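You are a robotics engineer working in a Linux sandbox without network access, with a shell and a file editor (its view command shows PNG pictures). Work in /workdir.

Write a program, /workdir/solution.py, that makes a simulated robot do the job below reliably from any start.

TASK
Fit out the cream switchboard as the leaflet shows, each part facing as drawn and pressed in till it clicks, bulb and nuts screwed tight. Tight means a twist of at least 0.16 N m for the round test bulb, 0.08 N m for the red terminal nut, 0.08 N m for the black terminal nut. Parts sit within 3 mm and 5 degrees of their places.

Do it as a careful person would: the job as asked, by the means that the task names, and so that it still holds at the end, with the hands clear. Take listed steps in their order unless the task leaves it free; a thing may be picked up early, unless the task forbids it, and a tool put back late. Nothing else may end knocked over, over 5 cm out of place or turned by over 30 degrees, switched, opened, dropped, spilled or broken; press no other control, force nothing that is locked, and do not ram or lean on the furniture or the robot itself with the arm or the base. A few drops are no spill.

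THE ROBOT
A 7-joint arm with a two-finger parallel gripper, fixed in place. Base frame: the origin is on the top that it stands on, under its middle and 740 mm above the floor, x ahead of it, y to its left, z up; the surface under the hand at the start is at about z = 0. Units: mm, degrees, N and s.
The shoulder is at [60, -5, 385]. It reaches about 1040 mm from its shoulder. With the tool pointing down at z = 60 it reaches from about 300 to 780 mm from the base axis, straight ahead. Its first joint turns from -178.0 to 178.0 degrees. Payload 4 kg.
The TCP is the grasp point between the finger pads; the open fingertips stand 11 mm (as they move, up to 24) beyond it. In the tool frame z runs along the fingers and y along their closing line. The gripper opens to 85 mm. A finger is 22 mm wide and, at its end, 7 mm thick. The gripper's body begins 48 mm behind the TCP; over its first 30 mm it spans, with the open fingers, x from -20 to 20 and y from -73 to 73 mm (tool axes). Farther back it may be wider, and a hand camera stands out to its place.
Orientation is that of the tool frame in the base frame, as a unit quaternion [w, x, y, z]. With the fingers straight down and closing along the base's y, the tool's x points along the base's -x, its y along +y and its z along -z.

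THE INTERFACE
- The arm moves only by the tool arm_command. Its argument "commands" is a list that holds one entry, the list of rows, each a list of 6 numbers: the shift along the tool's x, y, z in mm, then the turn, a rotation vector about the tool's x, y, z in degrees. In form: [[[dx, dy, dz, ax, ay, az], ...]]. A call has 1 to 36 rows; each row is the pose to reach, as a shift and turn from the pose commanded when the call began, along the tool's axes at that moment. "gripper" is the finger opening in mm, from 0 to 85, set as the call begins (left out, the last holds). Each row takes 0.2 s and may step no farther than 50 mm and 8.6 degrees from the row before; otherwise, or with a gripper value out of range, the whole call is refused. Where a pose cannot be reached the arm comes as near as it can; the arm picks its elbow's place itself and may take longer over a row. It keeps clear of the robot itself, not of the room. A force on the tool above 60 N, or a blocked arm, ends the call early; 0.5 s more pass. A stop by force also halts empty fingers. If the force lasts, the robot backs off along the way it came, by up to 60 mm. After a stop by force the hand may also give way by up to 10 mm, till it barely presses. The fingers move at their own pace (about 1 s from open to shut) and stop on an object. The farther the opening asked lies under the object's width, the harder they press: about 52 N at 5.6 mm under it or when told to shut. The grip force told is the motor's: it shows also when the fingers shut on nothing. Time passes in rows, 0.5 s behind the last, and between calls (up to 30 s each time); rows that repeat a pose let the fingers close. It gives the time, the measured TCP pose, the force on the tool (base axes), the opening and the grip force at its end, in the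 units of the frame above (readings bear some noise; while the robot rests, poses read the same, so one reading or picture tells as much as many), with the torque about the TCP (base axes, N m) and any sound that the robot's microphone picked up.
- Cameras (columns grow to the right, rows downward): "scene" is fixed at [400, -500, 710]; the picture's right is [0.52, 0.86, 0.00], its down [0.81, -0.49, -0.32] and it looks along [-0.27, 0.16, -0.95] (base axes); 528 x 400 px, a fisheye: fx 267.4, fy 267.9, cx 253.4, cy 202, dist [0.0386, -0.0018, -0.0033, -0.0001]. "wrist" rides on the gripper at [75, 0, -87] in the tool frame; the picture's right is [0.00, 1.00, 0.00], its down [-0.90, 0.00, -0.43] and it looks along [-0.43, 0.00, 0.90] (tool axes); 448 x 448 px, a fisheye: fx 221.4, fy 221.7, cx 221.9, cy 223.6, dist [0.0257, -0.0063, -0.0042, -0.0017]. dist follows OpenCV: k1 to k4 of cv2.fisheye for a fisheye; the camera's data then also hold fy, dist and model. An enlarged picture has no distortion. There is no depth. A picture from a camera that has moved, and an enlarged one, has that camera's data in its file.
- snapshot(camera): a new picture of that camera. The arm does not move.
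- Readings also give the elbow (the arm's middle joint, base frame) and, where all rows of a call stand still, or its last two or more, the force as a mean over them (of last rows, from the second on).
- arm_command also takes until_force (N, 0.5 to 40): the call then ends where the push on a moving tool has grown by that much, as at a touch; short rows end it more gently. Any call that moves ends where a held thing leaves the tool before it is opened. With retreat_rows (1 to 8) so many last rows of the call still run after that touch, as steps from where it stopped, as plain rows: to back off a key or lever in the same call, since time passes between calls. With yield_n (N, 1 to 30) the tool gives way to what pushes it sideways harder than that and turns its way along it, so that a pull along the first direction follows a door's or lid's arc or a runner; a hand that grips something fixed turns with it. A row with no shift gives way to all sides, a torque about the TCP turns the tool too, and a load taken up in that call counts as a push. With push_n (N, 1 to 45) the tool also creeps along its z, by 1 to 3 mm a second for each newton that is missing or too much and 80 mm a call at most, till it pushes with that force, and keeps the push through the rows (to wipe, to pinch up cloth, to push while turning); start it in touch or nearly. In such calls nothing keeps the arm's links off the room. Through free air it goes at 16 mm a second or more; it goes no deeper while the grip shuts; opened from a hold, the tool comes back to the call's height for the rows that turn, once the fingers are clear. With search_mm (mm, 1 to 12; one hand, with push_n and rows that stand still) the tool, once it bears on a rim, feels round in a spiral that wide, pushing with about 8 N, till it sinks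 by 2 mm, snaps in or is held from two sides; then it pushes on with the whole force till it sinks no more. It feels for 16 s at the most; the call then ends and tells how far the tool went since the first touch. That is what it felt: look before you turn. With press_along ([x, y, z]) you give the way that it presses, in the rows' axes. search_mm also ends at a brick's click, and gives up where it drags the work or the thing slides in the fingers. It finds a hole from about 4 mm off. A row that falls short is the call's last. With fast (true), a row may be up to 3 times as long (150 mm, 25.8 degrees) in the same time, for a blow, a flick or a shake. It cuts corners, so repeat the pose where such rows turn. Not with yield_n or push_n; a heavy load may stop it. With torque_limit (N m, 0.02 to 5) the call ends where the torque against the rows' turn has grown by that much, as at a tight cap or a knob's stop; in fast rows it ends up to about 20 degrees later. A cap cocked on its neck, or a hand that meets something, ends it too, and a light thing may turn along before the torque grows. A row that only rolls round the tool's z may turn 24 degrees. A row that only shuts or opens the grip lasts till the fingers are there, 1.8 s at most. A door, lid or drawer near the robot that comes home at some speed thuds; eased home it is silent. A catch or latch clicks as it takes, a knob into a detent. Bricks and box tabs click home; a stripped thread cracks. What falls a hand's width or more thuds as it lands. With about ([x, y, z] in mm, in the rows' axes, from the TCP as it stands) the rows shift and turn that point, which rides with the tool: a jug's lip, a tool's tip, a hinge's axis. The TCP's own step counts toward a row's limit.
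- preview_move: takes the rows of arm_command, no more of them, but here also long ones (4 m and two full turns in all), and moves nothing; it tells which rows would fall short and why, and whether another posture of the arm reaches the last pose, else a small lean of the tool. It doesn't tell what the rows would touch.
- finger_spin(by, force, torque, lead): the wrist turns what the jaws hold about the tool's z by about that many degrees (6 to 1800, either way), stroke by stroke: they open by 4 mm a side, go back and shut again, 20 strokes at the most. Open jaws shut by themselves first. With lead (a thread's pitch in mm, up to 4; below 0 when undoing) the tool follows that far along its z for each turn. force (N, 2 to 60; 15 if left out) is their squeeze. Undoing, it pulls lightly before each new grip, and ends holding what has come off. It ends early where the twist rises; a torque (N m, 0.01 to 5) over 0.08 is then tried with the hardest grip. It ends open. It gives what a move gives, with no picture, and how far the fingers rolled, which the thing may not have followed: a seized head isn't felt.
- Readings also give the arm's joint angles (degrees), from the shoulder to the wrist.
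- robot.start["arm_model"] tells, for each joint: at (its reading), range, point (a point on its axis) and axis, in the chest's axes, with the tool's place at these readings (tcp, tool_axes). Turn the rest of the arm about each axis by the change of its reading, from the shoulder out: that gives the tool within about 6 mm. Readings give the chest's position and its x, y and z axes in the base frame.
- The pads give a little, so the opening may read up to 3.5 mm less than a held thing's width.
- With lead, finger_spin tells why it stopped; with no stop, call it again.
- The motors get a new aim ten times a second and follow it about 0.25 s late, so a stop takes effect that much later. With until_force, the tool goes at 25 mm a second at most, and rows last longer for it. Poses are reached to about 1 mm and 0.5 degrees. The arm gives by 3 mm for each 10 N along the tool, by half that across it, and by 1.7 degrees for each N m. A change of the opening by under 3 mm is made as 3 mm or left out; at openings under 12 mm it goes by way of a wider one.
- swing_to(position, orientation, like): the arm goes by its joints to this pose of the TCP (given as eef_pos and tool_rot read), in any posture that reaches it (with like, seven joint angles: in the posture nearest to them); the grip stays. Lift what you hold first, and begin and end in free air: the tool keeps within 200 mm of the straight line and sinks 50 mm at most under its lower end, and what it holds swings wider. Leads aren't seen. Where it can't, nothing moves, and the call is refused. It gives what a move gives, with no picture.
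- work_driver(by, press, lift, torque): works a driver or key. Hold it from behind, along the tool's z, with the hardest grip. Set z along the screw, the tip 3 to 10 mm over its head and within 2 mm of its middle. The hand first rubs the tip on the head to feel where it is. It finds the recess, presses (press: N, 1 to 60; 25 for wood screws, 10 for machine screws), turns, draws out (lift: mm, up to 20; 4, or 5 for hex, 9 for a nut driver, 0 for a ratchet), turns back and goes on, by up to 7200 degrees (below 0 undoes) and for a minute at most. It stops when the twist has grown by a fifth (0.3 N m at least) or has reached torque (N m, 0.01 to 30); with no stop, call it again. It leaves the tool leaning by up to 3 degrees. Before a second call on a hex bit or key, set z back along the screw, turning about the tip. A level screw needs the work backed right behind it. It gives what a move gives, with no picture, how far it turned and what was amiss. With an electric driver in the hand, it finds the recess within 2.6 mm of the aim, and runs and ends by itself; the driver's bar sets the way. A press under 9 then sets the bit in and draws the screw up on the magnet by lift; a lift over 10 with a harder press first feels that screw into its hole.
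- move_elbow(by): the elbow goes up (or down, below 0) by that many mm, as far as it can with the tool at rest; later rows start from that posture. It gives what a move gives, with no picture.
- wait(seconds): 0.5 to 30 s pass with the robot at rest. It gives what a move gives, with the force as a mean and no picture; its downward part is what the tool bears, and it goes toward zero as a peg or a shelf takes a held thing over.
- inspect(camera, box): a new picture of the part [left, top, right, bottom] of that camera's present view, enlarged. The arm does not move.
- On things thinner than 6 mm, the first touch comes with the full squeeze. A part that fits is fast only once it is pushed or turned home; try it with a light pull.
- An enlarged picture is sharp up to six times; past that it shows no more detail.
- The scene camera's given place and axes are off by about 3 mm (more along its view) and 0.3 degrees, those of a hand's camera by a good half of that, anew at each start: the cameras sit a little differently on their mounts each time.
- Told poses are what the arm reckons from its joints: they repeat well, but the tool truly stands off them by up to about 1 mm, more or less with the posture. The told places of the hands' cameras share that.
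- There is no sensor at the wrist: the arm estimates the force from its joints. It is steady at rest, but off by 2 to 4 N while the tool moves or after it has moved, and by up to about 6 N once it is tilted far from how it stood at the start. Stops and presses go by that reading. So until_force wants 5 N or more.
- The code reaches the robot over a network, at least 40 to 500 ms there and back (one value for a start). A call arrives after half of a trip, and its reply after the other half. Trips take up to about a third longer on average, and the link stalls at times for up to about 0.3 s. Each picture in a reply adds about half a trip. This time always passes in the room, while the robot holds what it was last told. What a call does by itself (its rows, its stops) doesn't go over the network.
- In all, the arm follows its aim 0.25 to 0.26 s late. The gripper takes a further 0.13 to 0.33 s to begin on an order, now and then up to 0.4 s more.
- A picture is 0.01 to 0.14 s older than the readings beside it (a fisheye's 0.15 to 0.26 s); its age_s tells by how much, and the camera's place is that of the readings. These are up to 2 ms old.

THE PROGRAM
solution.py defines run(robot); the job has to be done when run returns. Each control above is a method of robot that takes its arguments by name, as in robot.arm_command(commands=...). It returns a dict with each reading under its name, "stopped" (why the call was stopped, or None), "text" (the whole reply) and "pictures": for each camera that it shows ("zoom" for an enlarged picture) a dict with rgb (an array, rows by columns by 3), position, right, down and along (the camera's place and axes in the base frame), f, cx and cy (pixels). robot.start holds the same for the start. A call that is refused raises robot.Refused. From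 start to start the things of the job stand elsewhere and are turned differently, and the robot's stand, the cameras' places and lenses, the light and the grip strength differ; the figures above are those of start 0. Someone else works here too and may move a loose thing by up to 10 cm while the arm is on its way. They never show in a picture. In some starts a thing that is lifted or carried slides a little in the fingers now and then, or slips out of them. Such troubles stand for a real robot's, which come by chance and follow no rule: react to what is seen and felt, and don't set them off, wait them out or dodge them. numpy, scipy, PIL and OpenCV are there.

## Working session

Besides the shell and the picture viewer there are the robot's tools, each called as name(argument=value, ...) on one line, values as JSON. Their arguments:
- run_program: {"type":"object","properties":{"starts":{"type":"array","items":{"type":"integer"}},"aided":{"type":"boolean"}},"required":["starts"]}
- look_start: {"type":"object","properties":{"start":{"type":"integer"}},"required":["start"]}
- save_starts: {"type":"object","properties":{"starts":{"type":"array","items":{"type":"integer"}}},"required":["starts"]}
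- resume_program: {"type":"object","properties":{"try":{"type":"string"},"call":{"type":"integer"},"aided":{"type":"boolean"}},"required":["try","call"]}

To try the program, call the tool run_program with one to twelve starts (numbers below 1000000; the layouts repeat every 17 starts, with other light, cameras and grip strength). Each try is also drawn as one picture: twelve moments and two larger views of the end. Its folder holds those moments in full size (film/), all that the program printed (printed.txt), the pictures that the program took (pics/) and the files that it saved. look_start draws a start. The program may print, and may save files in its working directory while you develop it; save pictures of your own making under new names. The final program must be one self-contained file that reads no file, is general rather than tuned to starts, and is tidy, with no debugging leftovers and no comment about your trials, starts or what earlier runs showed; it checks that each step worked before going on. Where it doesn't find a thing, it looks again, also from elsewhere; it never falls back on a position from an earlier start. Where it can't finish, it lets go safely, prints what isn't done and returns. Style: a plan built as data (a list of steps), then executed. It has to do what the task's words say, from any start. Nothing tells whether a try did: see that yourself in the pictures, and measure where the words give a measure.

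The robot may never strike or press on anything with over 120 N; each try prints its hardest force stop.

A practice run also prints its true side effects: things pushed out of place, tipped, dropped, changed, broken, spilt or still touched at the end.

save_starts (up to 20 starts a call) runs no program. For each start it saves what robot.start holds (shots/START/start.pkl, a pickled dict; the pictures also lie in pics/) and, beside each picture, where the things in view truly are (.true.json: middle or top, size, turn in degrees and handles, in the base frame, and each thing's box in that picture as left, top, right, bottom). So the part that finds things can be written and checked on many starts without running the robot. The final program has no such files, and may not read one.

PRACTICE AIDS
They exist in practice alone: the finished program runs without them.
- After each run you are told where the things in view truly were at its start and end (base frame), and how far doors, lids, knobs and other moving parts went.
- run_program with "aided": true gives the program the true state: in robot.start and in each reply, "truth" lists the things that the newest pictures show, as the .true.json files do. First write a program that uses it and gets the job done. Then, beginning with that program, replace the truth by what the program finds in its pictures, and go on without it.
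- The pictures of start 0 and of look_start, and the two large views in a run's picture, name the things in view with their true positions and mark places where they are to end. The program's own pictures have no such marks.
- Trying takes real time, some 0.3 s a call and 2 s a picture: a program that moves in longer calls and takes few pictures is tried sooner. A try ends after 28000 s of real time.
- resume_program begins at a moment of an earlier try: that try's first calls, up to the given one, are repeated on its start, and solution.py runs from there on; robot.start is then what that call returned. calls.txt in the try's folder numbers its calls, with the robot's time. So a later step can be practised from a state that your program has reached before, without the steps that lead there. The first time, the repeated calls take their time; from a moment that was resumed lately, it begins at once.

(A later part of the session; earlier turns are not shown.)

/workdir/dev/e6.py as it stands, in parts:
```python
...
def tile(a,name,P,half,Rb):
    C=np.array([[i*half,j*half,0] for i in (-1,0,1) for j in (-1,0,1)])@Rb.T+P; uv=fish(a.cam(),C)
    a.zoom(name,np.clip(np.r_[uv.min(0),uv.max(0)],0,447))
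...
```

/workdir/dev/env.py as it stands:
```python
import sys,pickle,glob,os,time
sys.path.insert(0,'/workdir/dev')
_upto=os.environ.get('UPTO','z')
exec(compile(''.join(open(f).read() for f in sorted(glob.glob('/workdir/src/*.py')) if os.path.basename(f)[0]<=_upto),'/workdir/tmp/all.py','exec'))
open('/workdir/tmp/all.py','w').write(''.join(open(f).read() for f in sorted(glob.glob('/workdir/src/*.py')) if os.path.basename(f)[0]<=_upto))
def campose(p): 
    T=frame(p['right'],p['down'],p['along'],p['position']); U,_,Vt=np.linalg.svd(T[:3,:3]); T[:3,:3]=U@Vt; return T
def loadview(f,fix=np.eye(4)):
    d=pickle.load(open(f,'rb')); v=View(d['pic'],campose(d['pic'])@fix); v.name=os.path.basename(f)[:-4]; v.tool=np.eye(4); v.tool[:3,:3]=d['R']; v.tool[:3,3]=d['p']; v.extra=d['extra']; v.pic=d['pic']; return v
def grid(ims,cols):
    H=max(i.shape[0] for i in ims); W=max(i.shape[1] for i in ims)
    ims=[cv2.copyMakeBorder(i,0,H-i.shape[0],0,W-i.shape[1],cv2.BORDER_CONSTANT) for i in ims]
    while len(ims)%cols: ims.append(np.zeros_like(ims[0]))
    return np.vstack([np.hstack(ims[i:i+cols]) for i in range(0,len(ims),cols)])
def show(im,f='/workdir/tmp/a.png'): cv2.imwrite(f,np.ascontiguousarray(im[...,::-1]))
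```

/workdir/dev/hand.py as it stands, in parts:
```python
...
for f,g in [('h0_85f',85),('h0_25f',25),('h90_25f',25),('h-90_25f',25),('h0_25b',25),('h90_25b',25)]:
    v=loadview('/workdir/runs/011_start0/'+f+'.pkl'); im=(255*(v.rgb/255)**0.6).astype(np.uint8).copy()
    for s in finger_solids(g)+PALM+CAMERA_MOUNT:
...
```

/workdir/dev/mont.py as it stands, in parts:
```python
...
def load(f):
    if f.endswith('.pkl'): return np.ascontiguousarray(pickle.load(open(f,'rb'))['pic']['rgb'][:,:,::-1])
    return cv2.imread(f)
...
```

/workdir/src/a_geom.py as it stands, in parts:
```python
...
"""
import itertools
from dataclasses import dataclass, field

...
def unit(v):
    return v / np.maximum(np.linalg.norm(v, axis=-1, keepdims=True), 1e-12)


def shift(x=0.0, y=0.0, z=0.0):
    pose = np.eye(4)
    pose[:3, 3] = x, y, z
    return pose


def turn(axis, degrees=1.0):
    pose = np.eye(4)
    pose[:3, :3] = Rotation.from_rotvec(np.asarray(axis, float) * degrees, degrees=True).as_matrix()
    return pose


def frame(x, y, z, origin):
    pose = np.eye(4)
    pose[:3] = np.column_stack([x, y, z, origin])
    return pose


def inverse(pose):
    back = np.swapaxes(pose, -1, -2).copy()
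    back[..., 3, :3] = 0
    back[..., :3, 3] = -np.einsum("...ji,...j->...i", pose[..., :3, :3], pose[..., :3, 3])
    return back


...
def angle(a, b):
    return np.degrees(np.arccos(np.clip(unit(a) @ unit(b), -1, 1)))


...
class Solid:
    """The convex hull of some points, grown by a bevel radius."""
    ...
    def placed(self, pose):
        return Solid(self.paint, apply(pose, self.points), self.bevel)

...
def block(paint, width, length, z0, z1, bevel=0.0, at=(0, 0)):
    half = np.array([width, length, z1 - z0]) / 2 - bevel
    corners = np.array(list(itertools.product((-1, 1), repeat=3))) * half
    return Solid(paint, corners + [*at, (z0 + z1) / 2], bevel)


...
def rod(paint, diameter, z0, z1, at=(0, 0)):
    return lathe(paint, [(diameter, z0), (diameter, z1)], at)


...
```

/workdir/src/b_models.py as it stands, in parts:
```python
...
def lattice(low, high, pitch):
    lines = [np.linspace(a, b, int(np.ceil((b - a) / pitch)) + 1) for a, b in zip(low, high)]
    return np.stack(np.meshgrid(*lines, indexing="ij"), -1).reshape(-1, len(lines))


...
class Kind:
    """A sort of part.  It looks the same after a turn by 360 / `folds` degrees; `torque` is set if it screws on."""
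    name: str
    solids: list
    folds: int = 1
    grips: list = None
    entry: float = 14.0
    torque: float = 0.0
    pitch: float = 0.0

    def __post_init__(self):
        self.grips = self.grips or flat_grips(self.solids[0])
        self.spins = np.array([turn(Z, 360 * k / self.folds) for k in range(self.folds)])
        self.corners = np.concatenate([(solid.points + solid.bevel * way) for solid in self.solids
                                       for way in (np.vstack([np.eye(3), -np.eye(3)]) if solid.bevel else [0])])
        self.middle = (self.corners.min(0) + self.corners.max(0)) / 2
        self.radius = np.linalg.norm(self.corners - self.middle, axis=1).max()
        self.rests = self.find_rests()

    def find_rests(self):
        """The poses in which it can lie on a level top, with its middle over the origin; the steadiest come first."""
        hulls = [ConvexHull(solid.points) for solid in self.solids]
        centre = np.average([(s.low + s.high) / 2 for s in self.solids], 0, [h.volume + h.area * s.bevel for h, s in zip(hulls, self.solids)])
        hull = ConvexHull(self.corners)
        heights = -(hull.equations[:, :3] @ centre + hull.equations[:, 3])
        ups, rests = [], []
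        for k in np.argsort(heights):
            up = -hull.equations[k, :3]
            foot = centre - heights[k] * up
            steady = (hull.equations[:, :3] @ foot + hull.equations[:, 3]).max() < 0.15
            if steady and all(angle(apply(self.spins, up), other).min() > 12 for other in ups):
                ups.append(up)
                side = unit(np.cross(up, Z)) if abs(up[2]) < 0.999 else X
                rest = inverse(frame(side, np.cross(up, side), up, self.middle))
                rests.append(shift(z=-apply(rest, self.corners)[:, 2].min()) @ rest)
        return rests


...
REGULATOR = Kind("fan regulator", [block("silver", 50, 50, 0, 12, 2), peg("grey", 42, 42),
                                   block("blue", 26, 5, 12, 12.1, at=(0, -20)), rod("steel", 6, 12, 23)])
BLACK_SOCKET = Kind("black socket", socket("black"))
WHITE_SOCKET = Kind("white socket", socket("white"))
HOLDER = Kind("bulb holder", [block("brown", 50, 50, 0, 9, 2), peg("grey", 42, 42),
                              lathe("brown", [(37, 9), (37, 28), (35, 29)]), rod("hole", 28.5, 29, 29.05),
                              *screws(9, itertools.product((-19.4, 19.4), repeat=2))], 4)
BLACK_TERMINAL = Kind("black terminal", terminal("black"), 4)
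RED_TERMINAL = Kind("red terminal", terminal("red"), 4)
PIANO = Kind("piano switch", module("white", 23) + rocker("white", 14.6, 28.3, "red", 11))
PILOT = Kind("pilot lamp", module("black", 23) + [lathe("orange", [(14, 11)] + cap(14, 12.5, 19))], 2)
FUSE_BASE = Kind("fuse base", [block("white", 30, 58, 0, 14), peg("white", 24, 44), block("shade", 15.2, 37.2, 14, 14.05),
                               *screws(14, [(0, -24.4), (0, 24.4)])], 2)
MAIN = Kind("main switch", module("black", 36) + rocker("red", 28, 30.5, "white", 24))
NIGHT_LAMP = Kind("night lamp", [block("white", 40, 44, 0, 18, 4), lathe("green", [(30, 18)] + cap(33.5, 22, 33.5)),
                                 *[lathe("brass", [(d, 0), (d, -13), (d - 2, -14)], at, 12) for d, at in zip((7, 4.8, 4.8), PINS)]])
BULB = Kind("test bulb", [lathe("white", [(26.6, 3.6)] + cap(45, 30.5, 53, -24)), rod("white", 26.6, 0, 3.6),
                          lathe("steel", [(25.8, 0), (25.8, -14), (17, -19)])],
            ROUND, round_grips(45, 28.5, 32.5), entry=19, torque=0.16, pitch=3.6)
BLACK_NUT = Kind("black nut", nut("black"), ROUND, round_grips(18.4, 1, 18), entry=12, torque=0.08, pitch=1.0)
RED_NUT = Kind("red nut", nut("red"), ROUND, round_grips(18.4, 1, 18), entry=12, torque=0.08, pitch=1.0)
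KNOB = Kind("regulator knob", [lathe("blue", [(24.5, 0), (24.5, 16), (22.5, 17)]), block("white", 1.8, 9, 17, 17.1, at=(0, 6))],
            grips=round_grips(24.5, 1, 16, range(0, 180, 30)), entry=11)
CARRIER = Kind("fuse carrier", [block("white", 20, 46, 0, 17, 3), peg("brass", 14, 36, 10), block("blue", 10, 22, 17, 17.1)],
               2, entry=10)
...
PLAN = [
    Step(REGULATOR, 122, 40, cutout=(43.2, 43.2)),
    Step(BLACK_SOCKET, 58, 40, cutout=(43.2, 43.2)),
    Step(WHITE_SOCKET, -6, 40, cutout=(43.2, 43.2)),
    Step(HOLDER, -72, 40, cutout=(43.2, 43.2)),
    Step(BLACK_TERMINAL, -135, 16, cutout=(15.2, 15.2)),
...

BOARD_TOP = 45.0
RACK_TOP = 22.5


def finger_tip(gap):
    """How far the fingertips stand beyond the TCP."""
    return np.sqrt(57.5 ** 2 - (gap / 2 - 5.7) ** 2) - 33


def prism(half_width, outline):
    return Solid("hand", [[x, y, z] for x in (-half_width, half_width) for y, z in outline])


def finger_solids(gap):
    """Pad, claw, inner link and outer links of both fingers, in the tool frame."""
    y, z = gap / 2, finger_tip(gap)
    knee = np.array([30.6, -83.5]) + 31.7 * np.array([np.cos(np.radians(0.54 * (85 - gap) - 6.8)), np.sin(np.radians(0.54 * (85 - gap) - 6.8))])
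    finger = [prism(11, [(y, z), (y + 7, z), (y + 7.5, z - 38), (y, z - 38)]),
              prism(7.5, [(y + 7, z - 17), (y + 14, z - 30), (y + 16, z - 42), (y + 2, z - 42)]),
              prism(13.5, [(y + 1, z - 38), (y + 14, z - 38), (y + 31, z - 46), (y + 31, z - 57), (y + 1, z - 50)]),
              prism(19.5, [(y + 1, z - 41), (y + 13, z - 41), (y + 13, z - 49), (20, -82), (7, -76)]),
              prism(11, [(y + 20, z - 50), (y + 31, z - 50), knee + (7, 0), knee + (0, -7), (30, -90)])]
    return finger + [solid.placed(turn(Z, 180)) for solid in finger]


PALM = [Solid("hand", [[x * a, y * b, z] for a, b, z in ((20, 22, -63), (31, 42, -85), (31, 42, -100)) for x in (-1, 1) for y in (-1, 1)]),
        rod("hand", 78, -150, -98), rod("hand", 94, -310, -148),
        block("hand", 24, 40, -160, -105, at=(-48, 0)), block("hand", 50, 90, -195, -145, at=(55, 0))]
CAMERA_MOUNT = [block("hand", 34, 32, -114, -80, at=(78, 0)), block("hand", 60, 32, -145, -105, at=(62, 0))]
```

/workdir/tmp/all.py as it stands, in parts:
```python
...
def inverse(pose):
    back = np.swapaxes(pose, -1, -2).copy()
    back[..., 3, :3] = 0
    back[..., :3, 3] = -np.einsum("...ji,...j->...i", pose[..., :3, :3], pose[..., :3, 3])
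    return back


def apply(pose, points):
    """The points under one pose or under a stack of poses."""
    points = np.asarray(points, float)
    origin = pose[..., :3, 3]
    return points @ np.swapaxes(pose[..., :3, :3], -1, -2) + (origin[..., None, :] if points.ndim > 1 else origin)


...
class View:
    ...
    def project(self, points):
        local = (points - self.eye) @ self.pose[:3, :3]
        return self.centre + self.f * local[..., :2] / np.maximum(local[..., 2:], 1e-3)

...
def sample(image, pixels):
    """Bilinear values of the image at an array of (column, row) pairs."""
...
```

View /workdir/tmp/a.png

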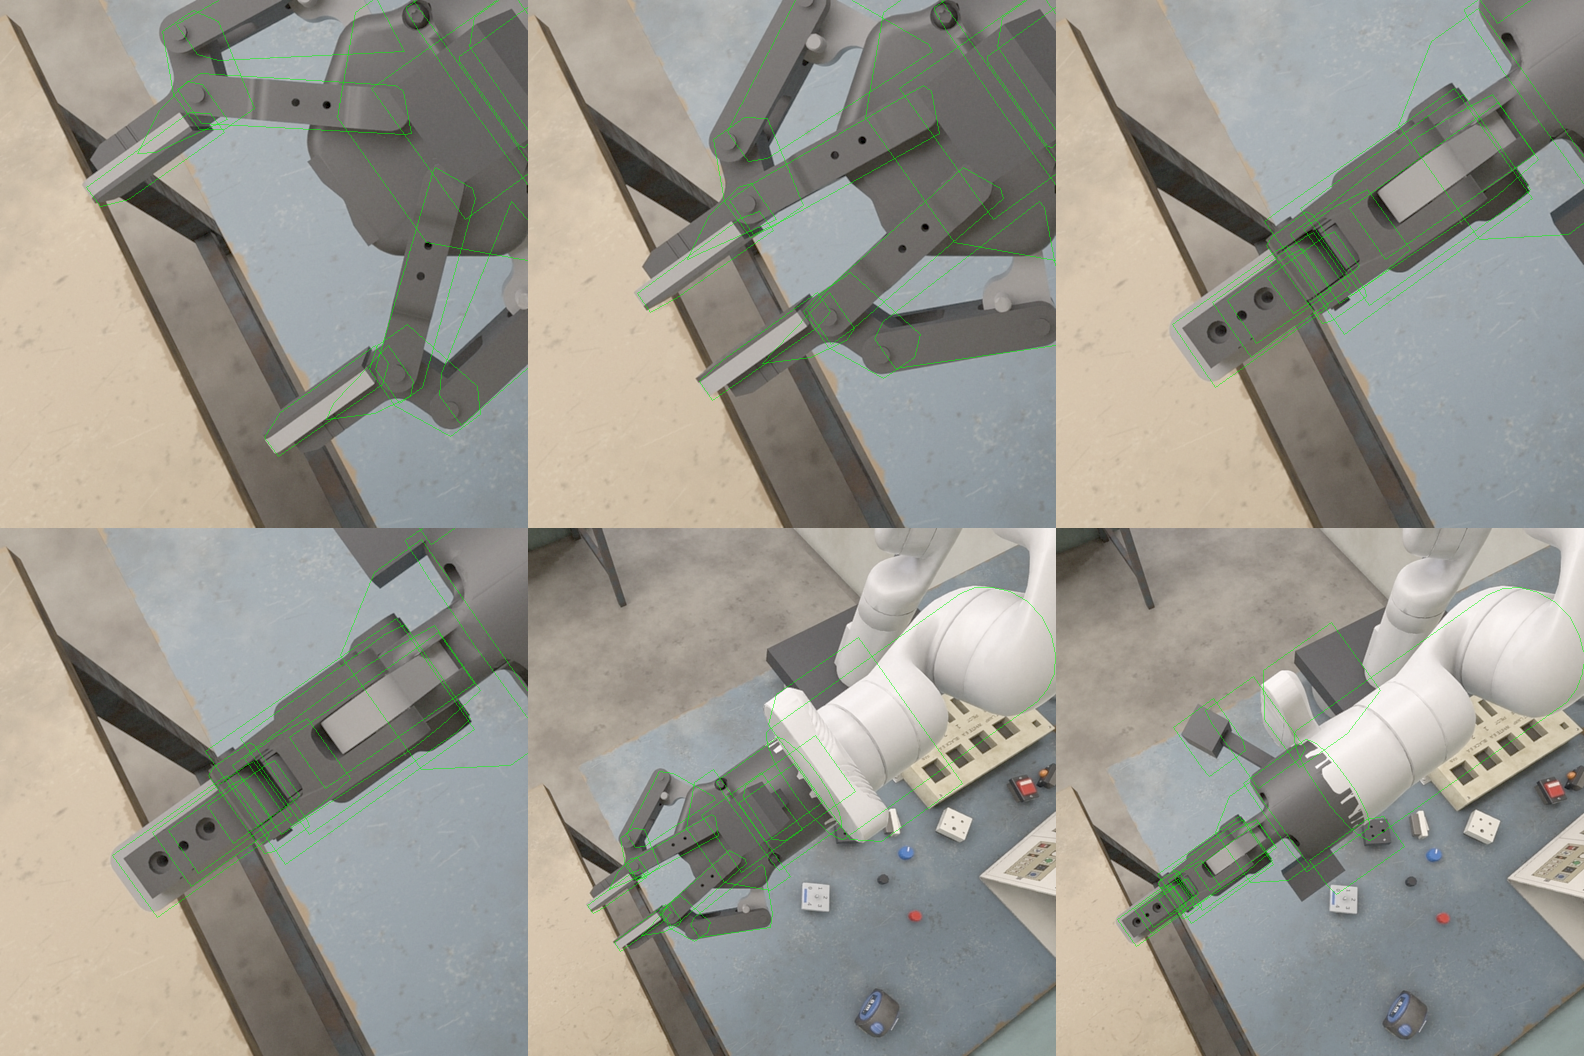

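```bash
cd /workdir/dev; cat > /tmp/h2.py <<'E'
import sys; sys.path.insert(0,'/workdir/dev')
from env import *
ims=[]
for f,ax,off,(z0,z1),h,ppm in [('h0_25f',1,8,(-100,30),65,4),('h90_25f',0,20,(-100,30),65,4),('h90_25b',0,0,(-220,40),130,2)]:
    v=loadview('/workdir/runs/011_start0/'+f+'.pkl'); zs=np.arange(z0,z1,1/ppm); us=np.arange(-h,h,1/ppm); U,Zz=np.meshgrid(us,zs)
    eye=apply(inverse(v.tool),v.eye); P=np.zeros(U.shape+(3,)); P[...,ax]=U; P[...,2]=Zz; P[...,1-ax]=off*np.sign(eye[1-ax])
    im=sample(v.rgb,v.project(apply(v.tool,P))); im=(255*(im/255)**0.6).astype(np.uint8); st=10 if ppm>2 else 20
    for z in range(z0,z1,st): im[int((z-z0)*ppm),::3]=(255,255,0); cv2.putText(im,str(z),(0,int((z-z0)*ppm)+4),0,0.35,(255,0,0))
    for u in range(-(h//st)*st,h,st): im[::3,int((u+h)*ppm)]=(255,255,0); cv2.putText(im,str(u),(int((u+h)*ppm)-8,515),0,0.35,(255,0,0))
    ims.append(im)
show(grid(ims,3))
E
python3 /tmp/h2.py
```

```text
(no output)
```

View /workdir/tmp/a.png

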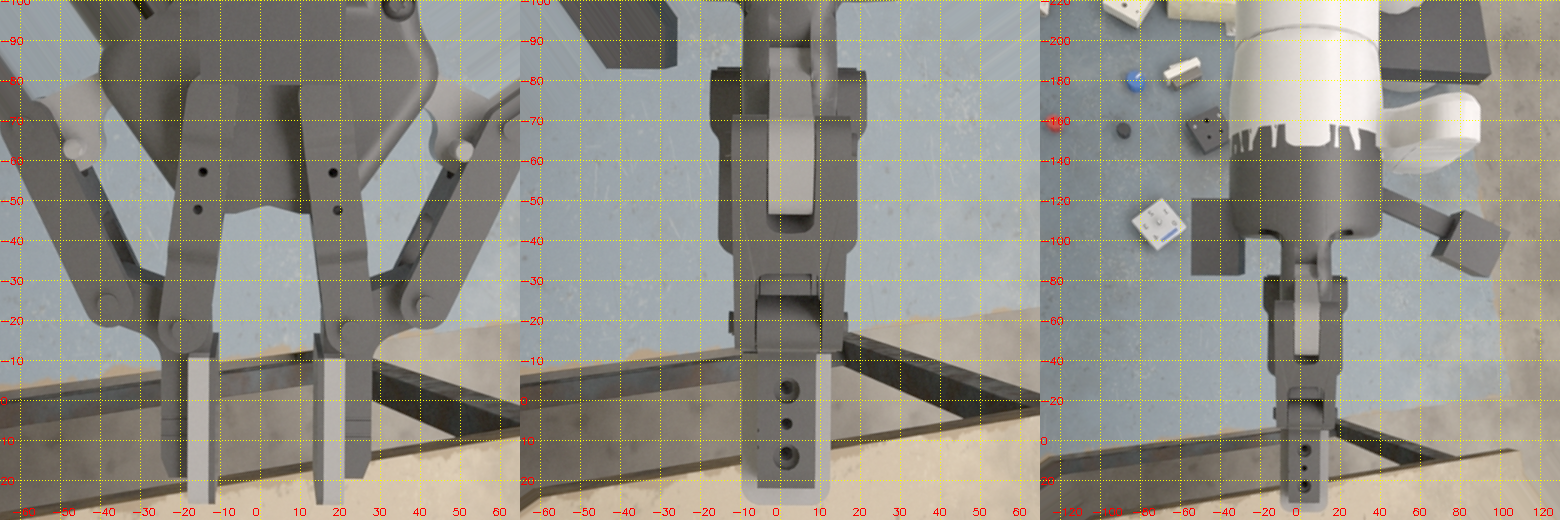

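```bash
cd /workdir && python3 - <<'E'
s=open('src/b_models.py').read()
i=s.index('def finger_solids')
s=s[:i]+'''def finger_solids(gap):
    """Pad, claw, inner link and outer links of both fingers, in the tool frame."""
    y, z = gap / 2, finger_tip(gap)
    knee = apply(turn(Z, 0.54 * (85 - gap) - 6.8), 31.7 * X)[:2] + (30.6, -83.5)
    finger = [prism(11, [(y, z), (y + 7, z), (y + 7, z - 38), (y, z - 38)]),
              prism(7.5, [(y + 7, z - 6), (y + 11.5, z - 6), (y + 13.8, z - 12), (y + 14.5, z - 42), (y + 7, z - 42)]),
              prism(14.5, [(y + 1, z - 38), (y + 13, z - 38), (y + 30, z - 45), (y + 31, z - 55), (y + 1, z - 50)]),
              prism(19, [(y + 1, z - 59), (y + 13, z - 55), (20, -82), (7, -80)]),
              prism(14.5, [(y + 20, z - 50), (y + 31, z - 48), knee + (7, 1), knee + (2, -7), (30, -90)])]
    return finger + [solid.placed(turn(Z, 180)) for solid in finger]


PALM = [prism(12, [(-21, -47), (21, -47), (-42, -82), (42, -82), (-42, -101), (42, -101)]),
        rod("hand", 78, -215, -100), rod("hand", 100, -355, -215), block("hand", 28, 40, -121, -83, at=(-44, 0))]
CAMERA_MOUNT = [block("hand", 27, 27, -26, 1).placed(shift(75, 0, -87) @ turn(Y, -25.5)),
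                block("hand", 40, 12, -127, -103, at=(55, 0)), block("hand", 55, 92, -174, -134, at=(62, 0))]
'''
# rests by hand
i=s.index('    def find_rests'); j=s.index('PINS = ')
s=s[:i]+'''    def resting(self, up):
        """Its pose on a level top, with the direction `up` upward and its middle over the origin."""
        side = unit(np.cross(up, Z)) if abs(up[2]) < 0.999 else X
        rest = inverse(frame(side, np.cross(up, side), up, self.middle))
        return shift(z=-apply(rest, self.corners)[:, 2].min()) @ rest


'''+s[j:]
s=s.replace('''        self.rests = self.find_rests()
''','''        ups = []
        for way in [Z, -Z] + [apply(turn(np.cross(side, Z), lean), side) for lean in self.leans for side in (X, -X, Y, -Y)]:
            if all(np.abs(apply(self.spins, way) - up).max(1).min() > 0.01 for up in ups):
                ups.append(way)
        self.rests = [self.resting(up) for up in ups]
''').replace('''    pitch: float = 0.0
''','''    pitch: float = 0.0
    leans: tuple = (0,)
''').replace("entry=19, torque=0.16, pitch=3.6)","entry=19, torque=0.16, pitch=3.6, leans=(12.3,))")
open('src/b_models.py','w').write(s)
E
cat > src/d_plan.py <<'E'


# ---------------------------------------------------------------------------------------------------------------------
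# Kinematics and planning
# ---------------------------------------------------------------------------------------------------------------------

SHOULDER = np.array([60.0, 0.0, 385.0])
UPPER_ARM, FOREARM, WRIST_TO_TCP = 420.8, 314.4, 309.5
JOINT_LOW = np.array([-175, -126, -175, 2, -175, -117, -175.0])
JOINT_HIGH = np.array([175, 126, 175, 145, 175, 117, 175.0])
SWIVELS = np.array([0, -15, 15, -30, 30.0])
STEEPEST_TILT = 68.0
HOVER = 60.0


def about(axis, radians):
    """Turns about the y (1) or z (2) axis, for an array of angles."""
    i, j = (axis + 1) % 3, (axis + 2) % 3
    turns = np.zeros(np.shape(radians) + (3, 3))
    turns[..., axis, axis] = 1
    turns[..., i, i] = turns[..., j, j] = np.cos(radians)
    turns[..., j, i], turns[..., i, j] = np.sin(radians), -np.sin(radians)
    return turns


def forward(joints):
    """Elbow, wrist and tool pose for the joint angles."""
    q = np.radians(joints)
    upper = about(2, q[0]) @ about(1, q[1])
    fore = upper @ about(2, -q[2]) @ about(1, q[3])
    hand = fore @ about(2, -q[4]) @ about(1, q[5]) @ about(2, np.pi - q[6])
    elbow = SHOULDER + UPPER_ARM * upper[:, 2]
    wrist = elbow + FOREARM * fore[:, 2]
    return elbow, wrist, frame(*hand.T, wrist + WRIST_TO_TCP * hand[:, 2])


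def postures(tools):
    """Joint angles for each tool pose: one set for each swivel of the elbow and each side of the wrist."""
    reach = (tools[:, :3, 3] - WRIST_TO_TCP * tools[:, :3, 2] - SHOULDER)[:, None]
    distance = np.linalg.norm(reach, axis=-1, keepdims=True)
    along = (distance ** 2 + UPPER_ARM ** 2 - FOREARM ** 2) / (2 * distance)
    side = unit(np.cross(Z, reach))
    swivel = np.radians(SWIVELS)[:, None]
    outward = np.cos(swivel) * np.cross(unit(reach), side) + np.sin(swivel) * side
    elbow = along * unit(reach) + np.sqrt(np.maximum(UPPER_ARM ** 2 - along ** 2, 0)) * outward
    q1, q2 = np.arctan2(elbow[..., 1], elbow[..., 0]), np.arccos(np.clip(elbow[..., 2] / UPPER_ARM, -1, 1))
    back = np.sum(elbow[..., :2] * reach[..., :2], -1) < 0
    q1, q2 = q1 - np.pi * np.sign(q1) * back, np.where(back, -q2, q2)
    upper = about(2, q1) @ about(1, q2)
    fore = np.einsum("...ji,...j->...i", upper, reach - elbow)
    q3 = -np.arctan2(fore[..., 1], fore[..., 0])
    bend = (distance[..., 0] ** 2 - UPPER_ARM ** 2 - FOREARM ** 2) / (2 * UPPER_ARM * FOREARM)
    q4 = np.arccos(np.clip(bend, -1, 1)) + 0 * q1
    hand = np.swapaxes(upper @ about(2, -q3) @ about(1, q4), -1, -2) @ tools[:, None, :3, :3]
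    q5, q6 = -np.arctan2(hand[..., 1, 2], hand[..., 0, 2]), np.arccos(np.clip(hand[..., 2, 2], -1, 1))
    q7 = -np.arctan2(-hand[..., 2, 1], hand[..., 2, 0])
    sides = [np.stack([q1, q2, q3, q4, q5 + flip, q6 * np.cos(flip), q7 + flip], -1) for flip in (0, np.pi)]
    return (np.degrees(np.concatenate(sides, 1)) + 180) % 360 - 180


def strain(joints):
    """A cost for each posture of `postures`; it grows near limits and singular postures and is infinite beyond."""
    margin = np.minimum(joints - JOINT_LOW, JOINT_HIGH - joints)
    wanted = np.array([20, 15, 20, 6, 30, 12, 30])
    cost = 3 * np.sum(np.maximum(1 - margin / wanted, 0) ** 2, -1) + np.abs(np.tile(SWIVELS, 2)) / 25
    cost += 0.5 * np.maximum(1 - np.abs(joints[..., 5]) / 15, 0) + 2 * np.maximum(1 - joints[..., 3] / 45, 0)
    return np.where(np.all(margin > wanted / 4, -1) & (joints[..., 3] > 15), cost, np.inf)


def ease(tools, rise=HOVER):
    """For each tool pose: the cost of working there and up to `rise` above it, and the best posture at that height."""
    levels = np.array([postures(shift(z=z) @ tools) for z in (0, rise / 2, rise)])
    jump = np.abs(np.diff(levels, axis=0)).max((0, -1))
    cost = strain(levels).max(0) + np.where(jump < 45, jump / 45, np.inf)
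    best = cost.argmin(1)
    return cost.min(1), levels[-1, np.arange(len(tools)), best]


def skin(solid, pitch):
    """Points on the surface of a solid, about `pitch` apart."""
    points = [solid.points]
    for corners in solid.points[ConvexHull(solid.points).simplices]:
        steps = int(np.linalg.norm(corners - np.roll(corners, 1, 0), axis=1).max() / pitch) + 1
        weights = [(i, j, steps - i - j) for i in range(steps + 1) for j in range(steps + 1 - i)]
        points.append(np.array(weights) @ corners / steps)
    points = np.concatenate(points)
    return points[np.unique(np.floor(points / pitch * 1.3), axis=0, return_index=True)[1]]


def balls(points, radius):
    return np.column_stack([points, np.full(len(points), radius)])


BODY_BALLS = np.concatenate([balls(skin(solid, 14), 4) for solid in PALM + CAMERA_MOUNT])


@functools.lru_cache(None)
def hand_balls(gap):
    """The hand as small balls (x, y, z, radius); the radius holds the doubt about its shape."""
    return np.concatenate([BODY_BALLS] + [balls(skin(solid, 4), 0) if k % 5 < 2 else balls(skin(solid, 9), 2)
                                          for k, solid in enumerate(finger_solids(gap))])


def placed_balls(pose, cloud):
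    return np.column_stack([apply(pose, cloud[:, :3]), cloud[:, 3]])


def arm_balls(joints):
    elbow, wrist, _ = forward(joints)
    return balls(np.concatenate([np.linspace(SHOULDER, elbow, 10)[4:], np.linspace(elbow, wrist, 8)]), 58)


def clearance(cloud, things, enough=30.0):
    """The least distance between the balls and the things, counted up to `enough`."""
    least = enough
    for thing in things:
        low, high = thing.bounds()
        reach = cloud[:, 3:] + least
        near = cloud[np.all((cloud[:, :3] > low - reach) & (cloud[:, :3] < high + reach), 1)]
        if len(near):
            local = apply(inverse(thing.pose), near[:, :3])
            for solid in thing.bulk():
                outside = (local @ solid.planes[:, :3].T + solid.planes[:, 3]).max(1)
                least = min(least, (outside - near[:, 3]).min() - thing.doubt)
    return least


@dataclass
class Hold:
    """A way to hold a part: the tool's pose in the part's frame, and the part's width between the pads."""
    tool: np.ndarray
    width: float
    cost: float

    @property
    def opening(self):
        return min(round(self.width) + 9, 85)


def holds(kind, sources, goals, floor_at_source, floor_at_goal):
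    """The firm holds in which the hand stays over both floors with the part at a source and at a goal."""
    ends = [(np.unique(poses[:, 2].round(3), axis=0), floor) for poses, floor in ((sources, floor_at_source), (goals, floor_at_goal))]
    found = []
    for grip, lean in itertools.product(kind.grips, np.arange(0, 360, 6)):
        axes = grip.axes @ turn(Y, 180 + lean)
        if any((rows[:, :3] @ axes[:3, 2]).min() > -np.cos(np.radians(STEEPEST_TILT)) for rows, _ in ends):
            continue
        patch = apply(inverse(turn(Y, 180 + lean)), np.insert(grip.patch, 1, 0, axis=1))[:, [0, 2]]
        middle = patch.mean(0)
        tips = lattice((middle[0] - 9, patch[:, 1].min()), (middle[0] + 9, patch[:, 1].max() + 9), 1.0)
        inside = np.minimum(11 - np.abs(patch[:, 0] - tips[:, :1]), tips[:, 1:] - patch[:, 1])
        cover = np.clip(inside - 0.5, 0, 1.5) / 1.5
        area = np.maximum(cover.sum(1), 1e-6)
        off_centre = np.linalg.norm(cover @ patch / area[:, None] - middle, axis=1)
        cost = 1.2 * np.sqrt(min(len(patch), 170) / area) + off_centre / 6 + np.abs(tips[:, 0] - middle[0]) / 12
        cost += np.maximum(3 - inside.max(1), 0)
        for rows, floor in ends:
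            steepest = rows[(rows[:, :3] @ axes[:3, 2]).argmin()] @ axes
            room = (tips @ steepest[[0, 2]] + steepest[3] - floor
                    - 11 * abs(steepest[0]) - (grip.width / 2 + 7) * abs(steepest[1]))
            cost += np.where(room > 1.2, 0.4 * np.maximum(3 - room, 0), np.inf)
        deepest = tips[cost.argmin(), 1]
        for limit in (np.inf, deepest - 2.5):
            limited = np.where(tips[:, 1] < limit, cost, np.inf)
            k = limited.argmin()
            if limited[k] < 6:
                tool = axes @ shift(tips[k, 0], 0, tips[k, 1] - finger_tip(grip.width))
                found += [Hold(tool @ turn(Z, spin), grip.width, limited[k]) for spin in (0, 180)]
    return found


@dataclass
class Stand:
    """A pose of the tool at work, the pose of the part there, and the arm's posture when it hovers above."""
    tool: np.ndarray
    part: np.ndarray
    joints: np.ndarray
    cost: float


def crowding(tool, joints, opening, things):
    """A cost for how near the hand and the arm come to things when the hand goes down to this pose."""
    cloud = hand_balls(opening)
    room = min(clearance(placed_balls(tool, cloud), things, 10),
               clearance(placed_balls(shift(z=HOVER / 2) @ tool, BODY_BALLS), things, 10),
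               clearance(arm_balls(joints), things, 10))
    return 6 / room - 0.6 if room > 0.7 else np.inf


def stands(options, poses):
    """For each hold, the ways to stand at one of the part's poses, cheapest first and not yet checked for room."""
    tools = poses[None] @ np.array([hold.tool for hold in options])[:, None]
    tilt = np.degrees(np.arccos(np.clip(-tools[..., 2, 2], -1, 1)))
    level = tilt < STEEPEST_TILT + 0.5
    cost, joints = np.full(tilt.shape, np.inf), np.zeros(tilt.shape + (7,))
    cost[level], joints[level] = ease(tools[level])
    cost += (tilt / 60) ** 2
    return [[Stand(tools[h, k], poses[k], joints[h, k], cost[h, k]) for k in np.argsort(cost[h]) if np.isfinite(cost[h, k])]
            for h in range(len(options))]


def roomiest(candidates, opening, things, limit):
    """The best of the stands once their room is counted, if it costs less than the limit."""
    best = None
    for stand in candidates:
        if stand.cost >= limit:
            break
        cost = stand.cost + crowding(stand.tool, stand.joints, opening, things)
        if cost < limit:
            best, limit = replace(stand, cost=cost), cost
    return best


@dataclass
class Carry:
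    hold: Hold
    pick: Stand
    put: Stand
    cost: float


def plan_carry(kind, pose, goals, floors, things_at_source, things_at_goal, limit=14.0):
    """The best way to take a part from its pose to one of the goals in one hold."""
    sources = pose @ kind.spins
    options = holds(kind, sources, goals, *floors)
    if not options:
        return None
    trials = [(hold.cost + picks[0].cost + puts[0].cost, hold, picks, puts)
              for hold, picks, puts in zip(options, stands(options, sources), stands(options, goals)) if picks and puts]
    best = None
    for least, hold, picks, puts in sorted(trials, key=lambda trial: trial[0]):
        if least >= limit:
            break
        put = roomiest(puts, hold.opening, things_at_goal, limit - hold.cost - picks[0].cost)
        pick = put and roomiest(picks, hold.opening, things_at_source, limit - hold.cost - put.cost)
        if pick:
            limit = hold.cost + pick.cost + put.cost
            best = Carry(hold, pick, put, limit)
    return best


def swing_is_free(start, end, cloud, things, margin):
    """Whether a swing by the joints keeps its margin; near its two ends it may be as close as it is there."""
    steps = int(np.abs(end - start).max() / 3) + 3
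    path = np.linspace(start, end, steps)
    tools = np.array([forward(joints)[2] for joints in path])

    def room(k):
        return clearance(np.concatenate([placed_balls(tools[k], cloud), arm_balls(path[k])]), things, margin)

    at_ends = np.array([room(0), room(-1)])
    for k in np.argsort(np.abs(np.arange(steps) - steps / 2))[:-2]:
        travelled = np.linalg.norm(tools[[0, -1], :3, 3] - tools[k, :3, 3], axis=1)
        if room(k) < min(margin, (at_ends - 1 + travelled / 8).min()):
            return False
    return True


def plan_route(start, end, cloud, things):
    """Postures to swing through: straight to the end if that is free, else by way of more upright ones."""
    def upright(joints, share):
        tcp = forward(joints)[2][:3, 3] - SHOULDER
        bearing = np.clip(np.degrees(np.arctan2(tcp[1], tcp[0])), -125, 95)
        return joints + share * (np.array([bearing, 0, 0, 100, 0, 80, joints[6]]) - joints)

    free = functools.lru_cache(None)(lambda a, b, margin: swing_is_free(np.array(a), np.array(b), cloud, things, margin))
    for margin in (24, 10):
        for early, late in sorted(itertools.product((0, 0.15, 0.35, 0.65, 1), repeat=2), key=sum):
            route = [start] + [upright(start, early)] * (early > 0) + [upright(end, late)] * (late > 0) + [end]
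            if all(free(tuple(a), tuple(b), margin) for a, b in zip(route, route[1:])):
                return route[1:]
    return None
E
python3 - <<'E'
s=open('/workdir/src/a_geom.py').read()
s=s.replace("import itertools\nfrom dataclasses import dataclass, field","import functools\nimport itertools\nfrom dataclasses import dataclass, replace")
open('/workdir/src/a_geom.py','w').write(s)
s=open('/workdir/src/b_models.py').read()
s=s.replace('''BOARD_TOP = 45.0
RACK_TOP = 22.5
''','''BOARD_TOP = 45.0
RACK_TOP = 22.5
BOARD = [block("cream", 320, 190, 0, BOARD_TOP), block("steel", 366, 22, 0, 5)]
BOARD += [block("hole", *step.cutout, BOARD_TOP, BOARD_TOP + 0.05, at=(step.x, step.y)) for step in PLAN if step.cutout]
RACK = [block("wood", 220, 55, 0, RACK_TOP), rod("hole", 27.5, RACK_TOP, RACK_TOP + 0.05, (-75, 0)),
        *[block("hole", width, length, RACK_TOP, RACK_TOP + 0.05, at=(x, 0))
          for x, width, length in ((-20, 15.2, 15.2), (25, 15.2, 15.2), (80, 27.2, 28))]]
LEAFLET = [Solid("white", [[x, y, z] for x in (-212, 212) for y, z in ((-4, 0), (-4, 12), (133, 278), (145, 278), (200, 0))])]
ROBOT = [block("robot", 206, 350, 0, 101, at=(18, 45)), rod("robot", 218, 0, 73), rod("robot", 110, 0, 440, (60, 0)),
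         rod("robot", 90, 0, 125, (-52, 170)), rod("robot", 50, 0, 900, (-52, 170)), block("robot", 130, 100, 780, 950, at=(-20, 160))]
TABLE = [block("table", 4000, 4000, -100, 0)]
WALLS = [block("wall", 4000, 400, -100, 2000, at=(0, 690)), block("wall", 400, 4000, -100, 2000, at=(-950, 0))]


@dataclass(eq=False)
class Thing:
    """Solids at a pose; `doubt` is by how much it may stand out beyond them."""
    solids: list
    pose: np.ndarray
    doubt: float = 0.0
    kind: Kind = None

    def bulk(self):
        return [solid for solid in self.solids if (solid.high - solid.low).min() > 1]

    def bounds(self):
        low, high = np.min([s.low for s in self.solids], 0), np.max([s.high for s in self.solids], 0)
        middle, half = apply(self.pose, (low + high) / 2), np.abs(self.pose[:3, :3]) @ (high - low) / 2 + self.doubt
        return middle - half, middle + half
''')
open('/workdir/src/b_models.py','w').write(s)
E
cat > dev/truthworld.py <<'E'
from env import *
import json
NAMES={'fan regulator':REGULATOR,'black socket':BLACK_SOCKET,'white socket':WHITE_SOCKET,'bulb holder':HOLDER,'black terminal':BLACK_TERMINAL,'red terminal':RED_TERMINAL,'piano switch':PIANO,'pilot lamp':PILOT,'fuse base':FUSE_BASE,'main switch':MAIN,'green night lamp':NIGHT_LAMP,'round test bulb':BULB,'black terminal nut':BLACK_NUT,'red terminal nut':RED_NUT,'regulator knob':KNOB,'fuse carrier':CARRIER}
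def true_pose(t):
    k=NAMES[t['name']]; return shift(*t['centre'][:2])@turn(Z,t['yaw'])@level(k,turn(Y,-t['tilt']))
def level(k,R):
    R=R@shift(*-k.middle); return shift(z=-apply(R,k.corners)[:,2].min())@R
def truth(s):
    seen={}
    for f in glob.glob(f'/workdir/shots/{s}/pics/*.true.json'):
        for t in json.load(open(f))['things']: seen[tuple(t['centre'])]=t
    return [Thing(NAMES[t['name']].solids,true_pose(t),0,NAMES[t['name']]) for t in seen.values()]
E
cat > /tmp/p.py <<'E'
import sys; sys.path.insert(0,'/workdir/dev')
t0=__import__('time').time()
from truthworld import *
print('load',time.time()-t0)
rng=np.random.default_rng(0); q=rng.uniform(-60,60,7); q[3]=100; q[1]=30; T=forward(q)[2]; print(max(np.abs(forward(j)[2]-T).max() for j in postures(T[None])[0]))
B={0:(270,270,149.4),8:(225,298,-82),4:(270,270,202),2:(225,334,-50)}
for s in map(int,sys.argv[1:]):
    a,x,y=B[s]; bp=shift(x,y)@turn(Z,a); parts=truth(s)
    fixed=[Thing(BOARD,bp),Thing(RACK,bp@shift(-315,115)),Thing(LEAFLET,bp@shift(0,250)),Thing(ROBOT,np.eye(4)),Thing(TABLE,np.eye(4)),Thing(WALLS,bp)]
    done=set()
    for st in PLAN:
        p=next((p for p in parts if p.kind is st.kind and p not in done),None)
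        if p is None: continue
        seat=bp@shift(st.x,st.y,BOARD_TOP+st.z); th=fixed+[o for o in parts if o is not p]; t=time.time()
        c=plan_carry(p.kind,p.pose,seat@p.kind.spins,(0,seat[2,3]),th,th)
        tl=lambda T:round(angle(T[:3,2],-Z)*(1 if T[2,0]>=0 else -1))
        print(s,st.kind.name,'%.1fs'%(time.time()-t),c and 'w%.0f hold %.1f pick %.1f (%d) put %.1f (%d) q %s'%(c.hold.width,c.hold.cost,c.pick.cost,tl(c.pick.tool),c.put.cost,tl(c.put.tool),c.put.joints.round().astype(int)))
        p.pose=seat; done.add(p)
E
export OMP_NUM_THREADS=1 OPENBLAS_NUM_THREADS=1; python3 /tmp/p.py 0 8
```

```text
load 0.32895541191101074
2.8421709430404007e-13
0 fan regulator 0.2s w50 hold 2.0 pick 0.1 (-6) put 1.0 (-6) q [  6  31   0 136  -2  19  -4]
0 black socket 0.5s w50 hold 1.9 pick 0.6 (0) put 1.6 (0) q [  -1   32  -28  140 -126  -18   15]
0 white socket 0.3s w50 hold 1.9 pick 0.1 (-6) put 0.6 (-6) q [ 37  32   0 131  13  21  40]
0 bulb holder 0.3s w50 hold 2.7 pick 0.1 (-6) put 1.0 (-6) q [ 46  35   0 123   9  26  36]
0 black terminal 1.9s w20 hold 5.3 pick 0.6 (24) put 3.7 (-66) q [ 69  77   0  58  20 108  15]
0 red terminal 1.2s w20 hold 5.8 pick 1.7 (30) put 3.1 (-60) q [ 64  75   0  58  23 104  19]
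0 piano switch 0.1s w54 hold 4.7 pick 0.4 (-24) put 2.4 (66) q [-61  65   0 126 147 -56   7]
0 piano switch 0.0s None
0 piano switch 0.4s w54 hold 4.0 pick 1.9 (48) put 2.7 (48) q [  65   51    0  121 -158  -55    4]
0 piano switch 0.0s None
0 pilot lamp 0.2s None
0 fuse base 0.3s w58 hold 1.9 pick 0.1 (-12) put 0.7 (-12) q [ 62  34   0 129  12  28  17]
0 main switch 0.1s w54 hold 1.9 pick 0.1 (0) put 1.0 (0) q [ 60  32   0 131   0  16  30]
0 red nut 4.9s w18 hold 2.1 pick 0.4 (0) put 0.4 (0) q [ 46  35   0 116   0  29  74]
0 regulator knob 0.7s w24 hold 2.6 pick 0.5 (-12) put 0.7 (-12) q [ -7  29   0 136 -24  25 -31]
0 fuse carrier 0.4s w46 hold 3.1 pick 0.9 (24) put 2.3 (-66) q [73 68  0 83 15 94  8]
8 fan regulator 0.1s w50 hold 2.0 pick 0.1 (-6) put 0.9 (-6) q [-47  32   0 134   1  21   2]
8 black socket 0.3s w50 hold 1.9 pick 0.2 (-18) put 1.2 (-18) q [-56  33   0 139 -59  21 -21]
8 white socket 0.3s w50 hold 1.9 pick 0.1 (0) put 0.7 (0) q [ -21   31    0  135    0   14 -114]
8 bulb holder 0.3s w50 hold 2.2 pick 0.1 (0) put 1.3 (0) q [-11  33   0 130   0  17  56]
8 black terminal 1.8s w20 hold 5.3 pick 0.6 (24) put 3.5 (-66) q [ 21  74   0  67  22 102  15]
8 red terminal 0.8s w20 hold 4.4 pick 1.6 (24) put 3.9 (-66) q [ 17  76   0  61  26 104  19]
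8 piano switch 0.1s None
8 piano switch 0.0s None
8 piano switch 0.0s None
8 piano switch 0.1s None
8 pilot lamp 0.4s w54 hold 4.6 pick 1.2 (42) put 2.0 (-48) q [ 21  53   0 112  20  62   7]
8 fuse base 0.3s w58 hold 1.9 pick 0.1 (-12) put 0.9 (-12) q [ 10  33   0 134  17  24  19]
8 main switch 0.1s w54 hold 1.9 pick 0.1 (0) put 1.1 (0) q [   8   31    0  136    0   13 -143]
8 red nut 4.8s w18 hold 2.1 pick 0.4 (0) put 0.4 (0) q [ -5  34   0 118   0  28  80]
8 regulator knob 0.7s w24 hold 2.4 pick 0.4 (-6) put 0.5 (-6) q [-47  29   0 133   1  24   2]
8 fuse carrier 0.4s w46 hold 3.1 pick 1.0 (24) put 2.3 (-66) q [25 66  0 90 18 89  8]
```

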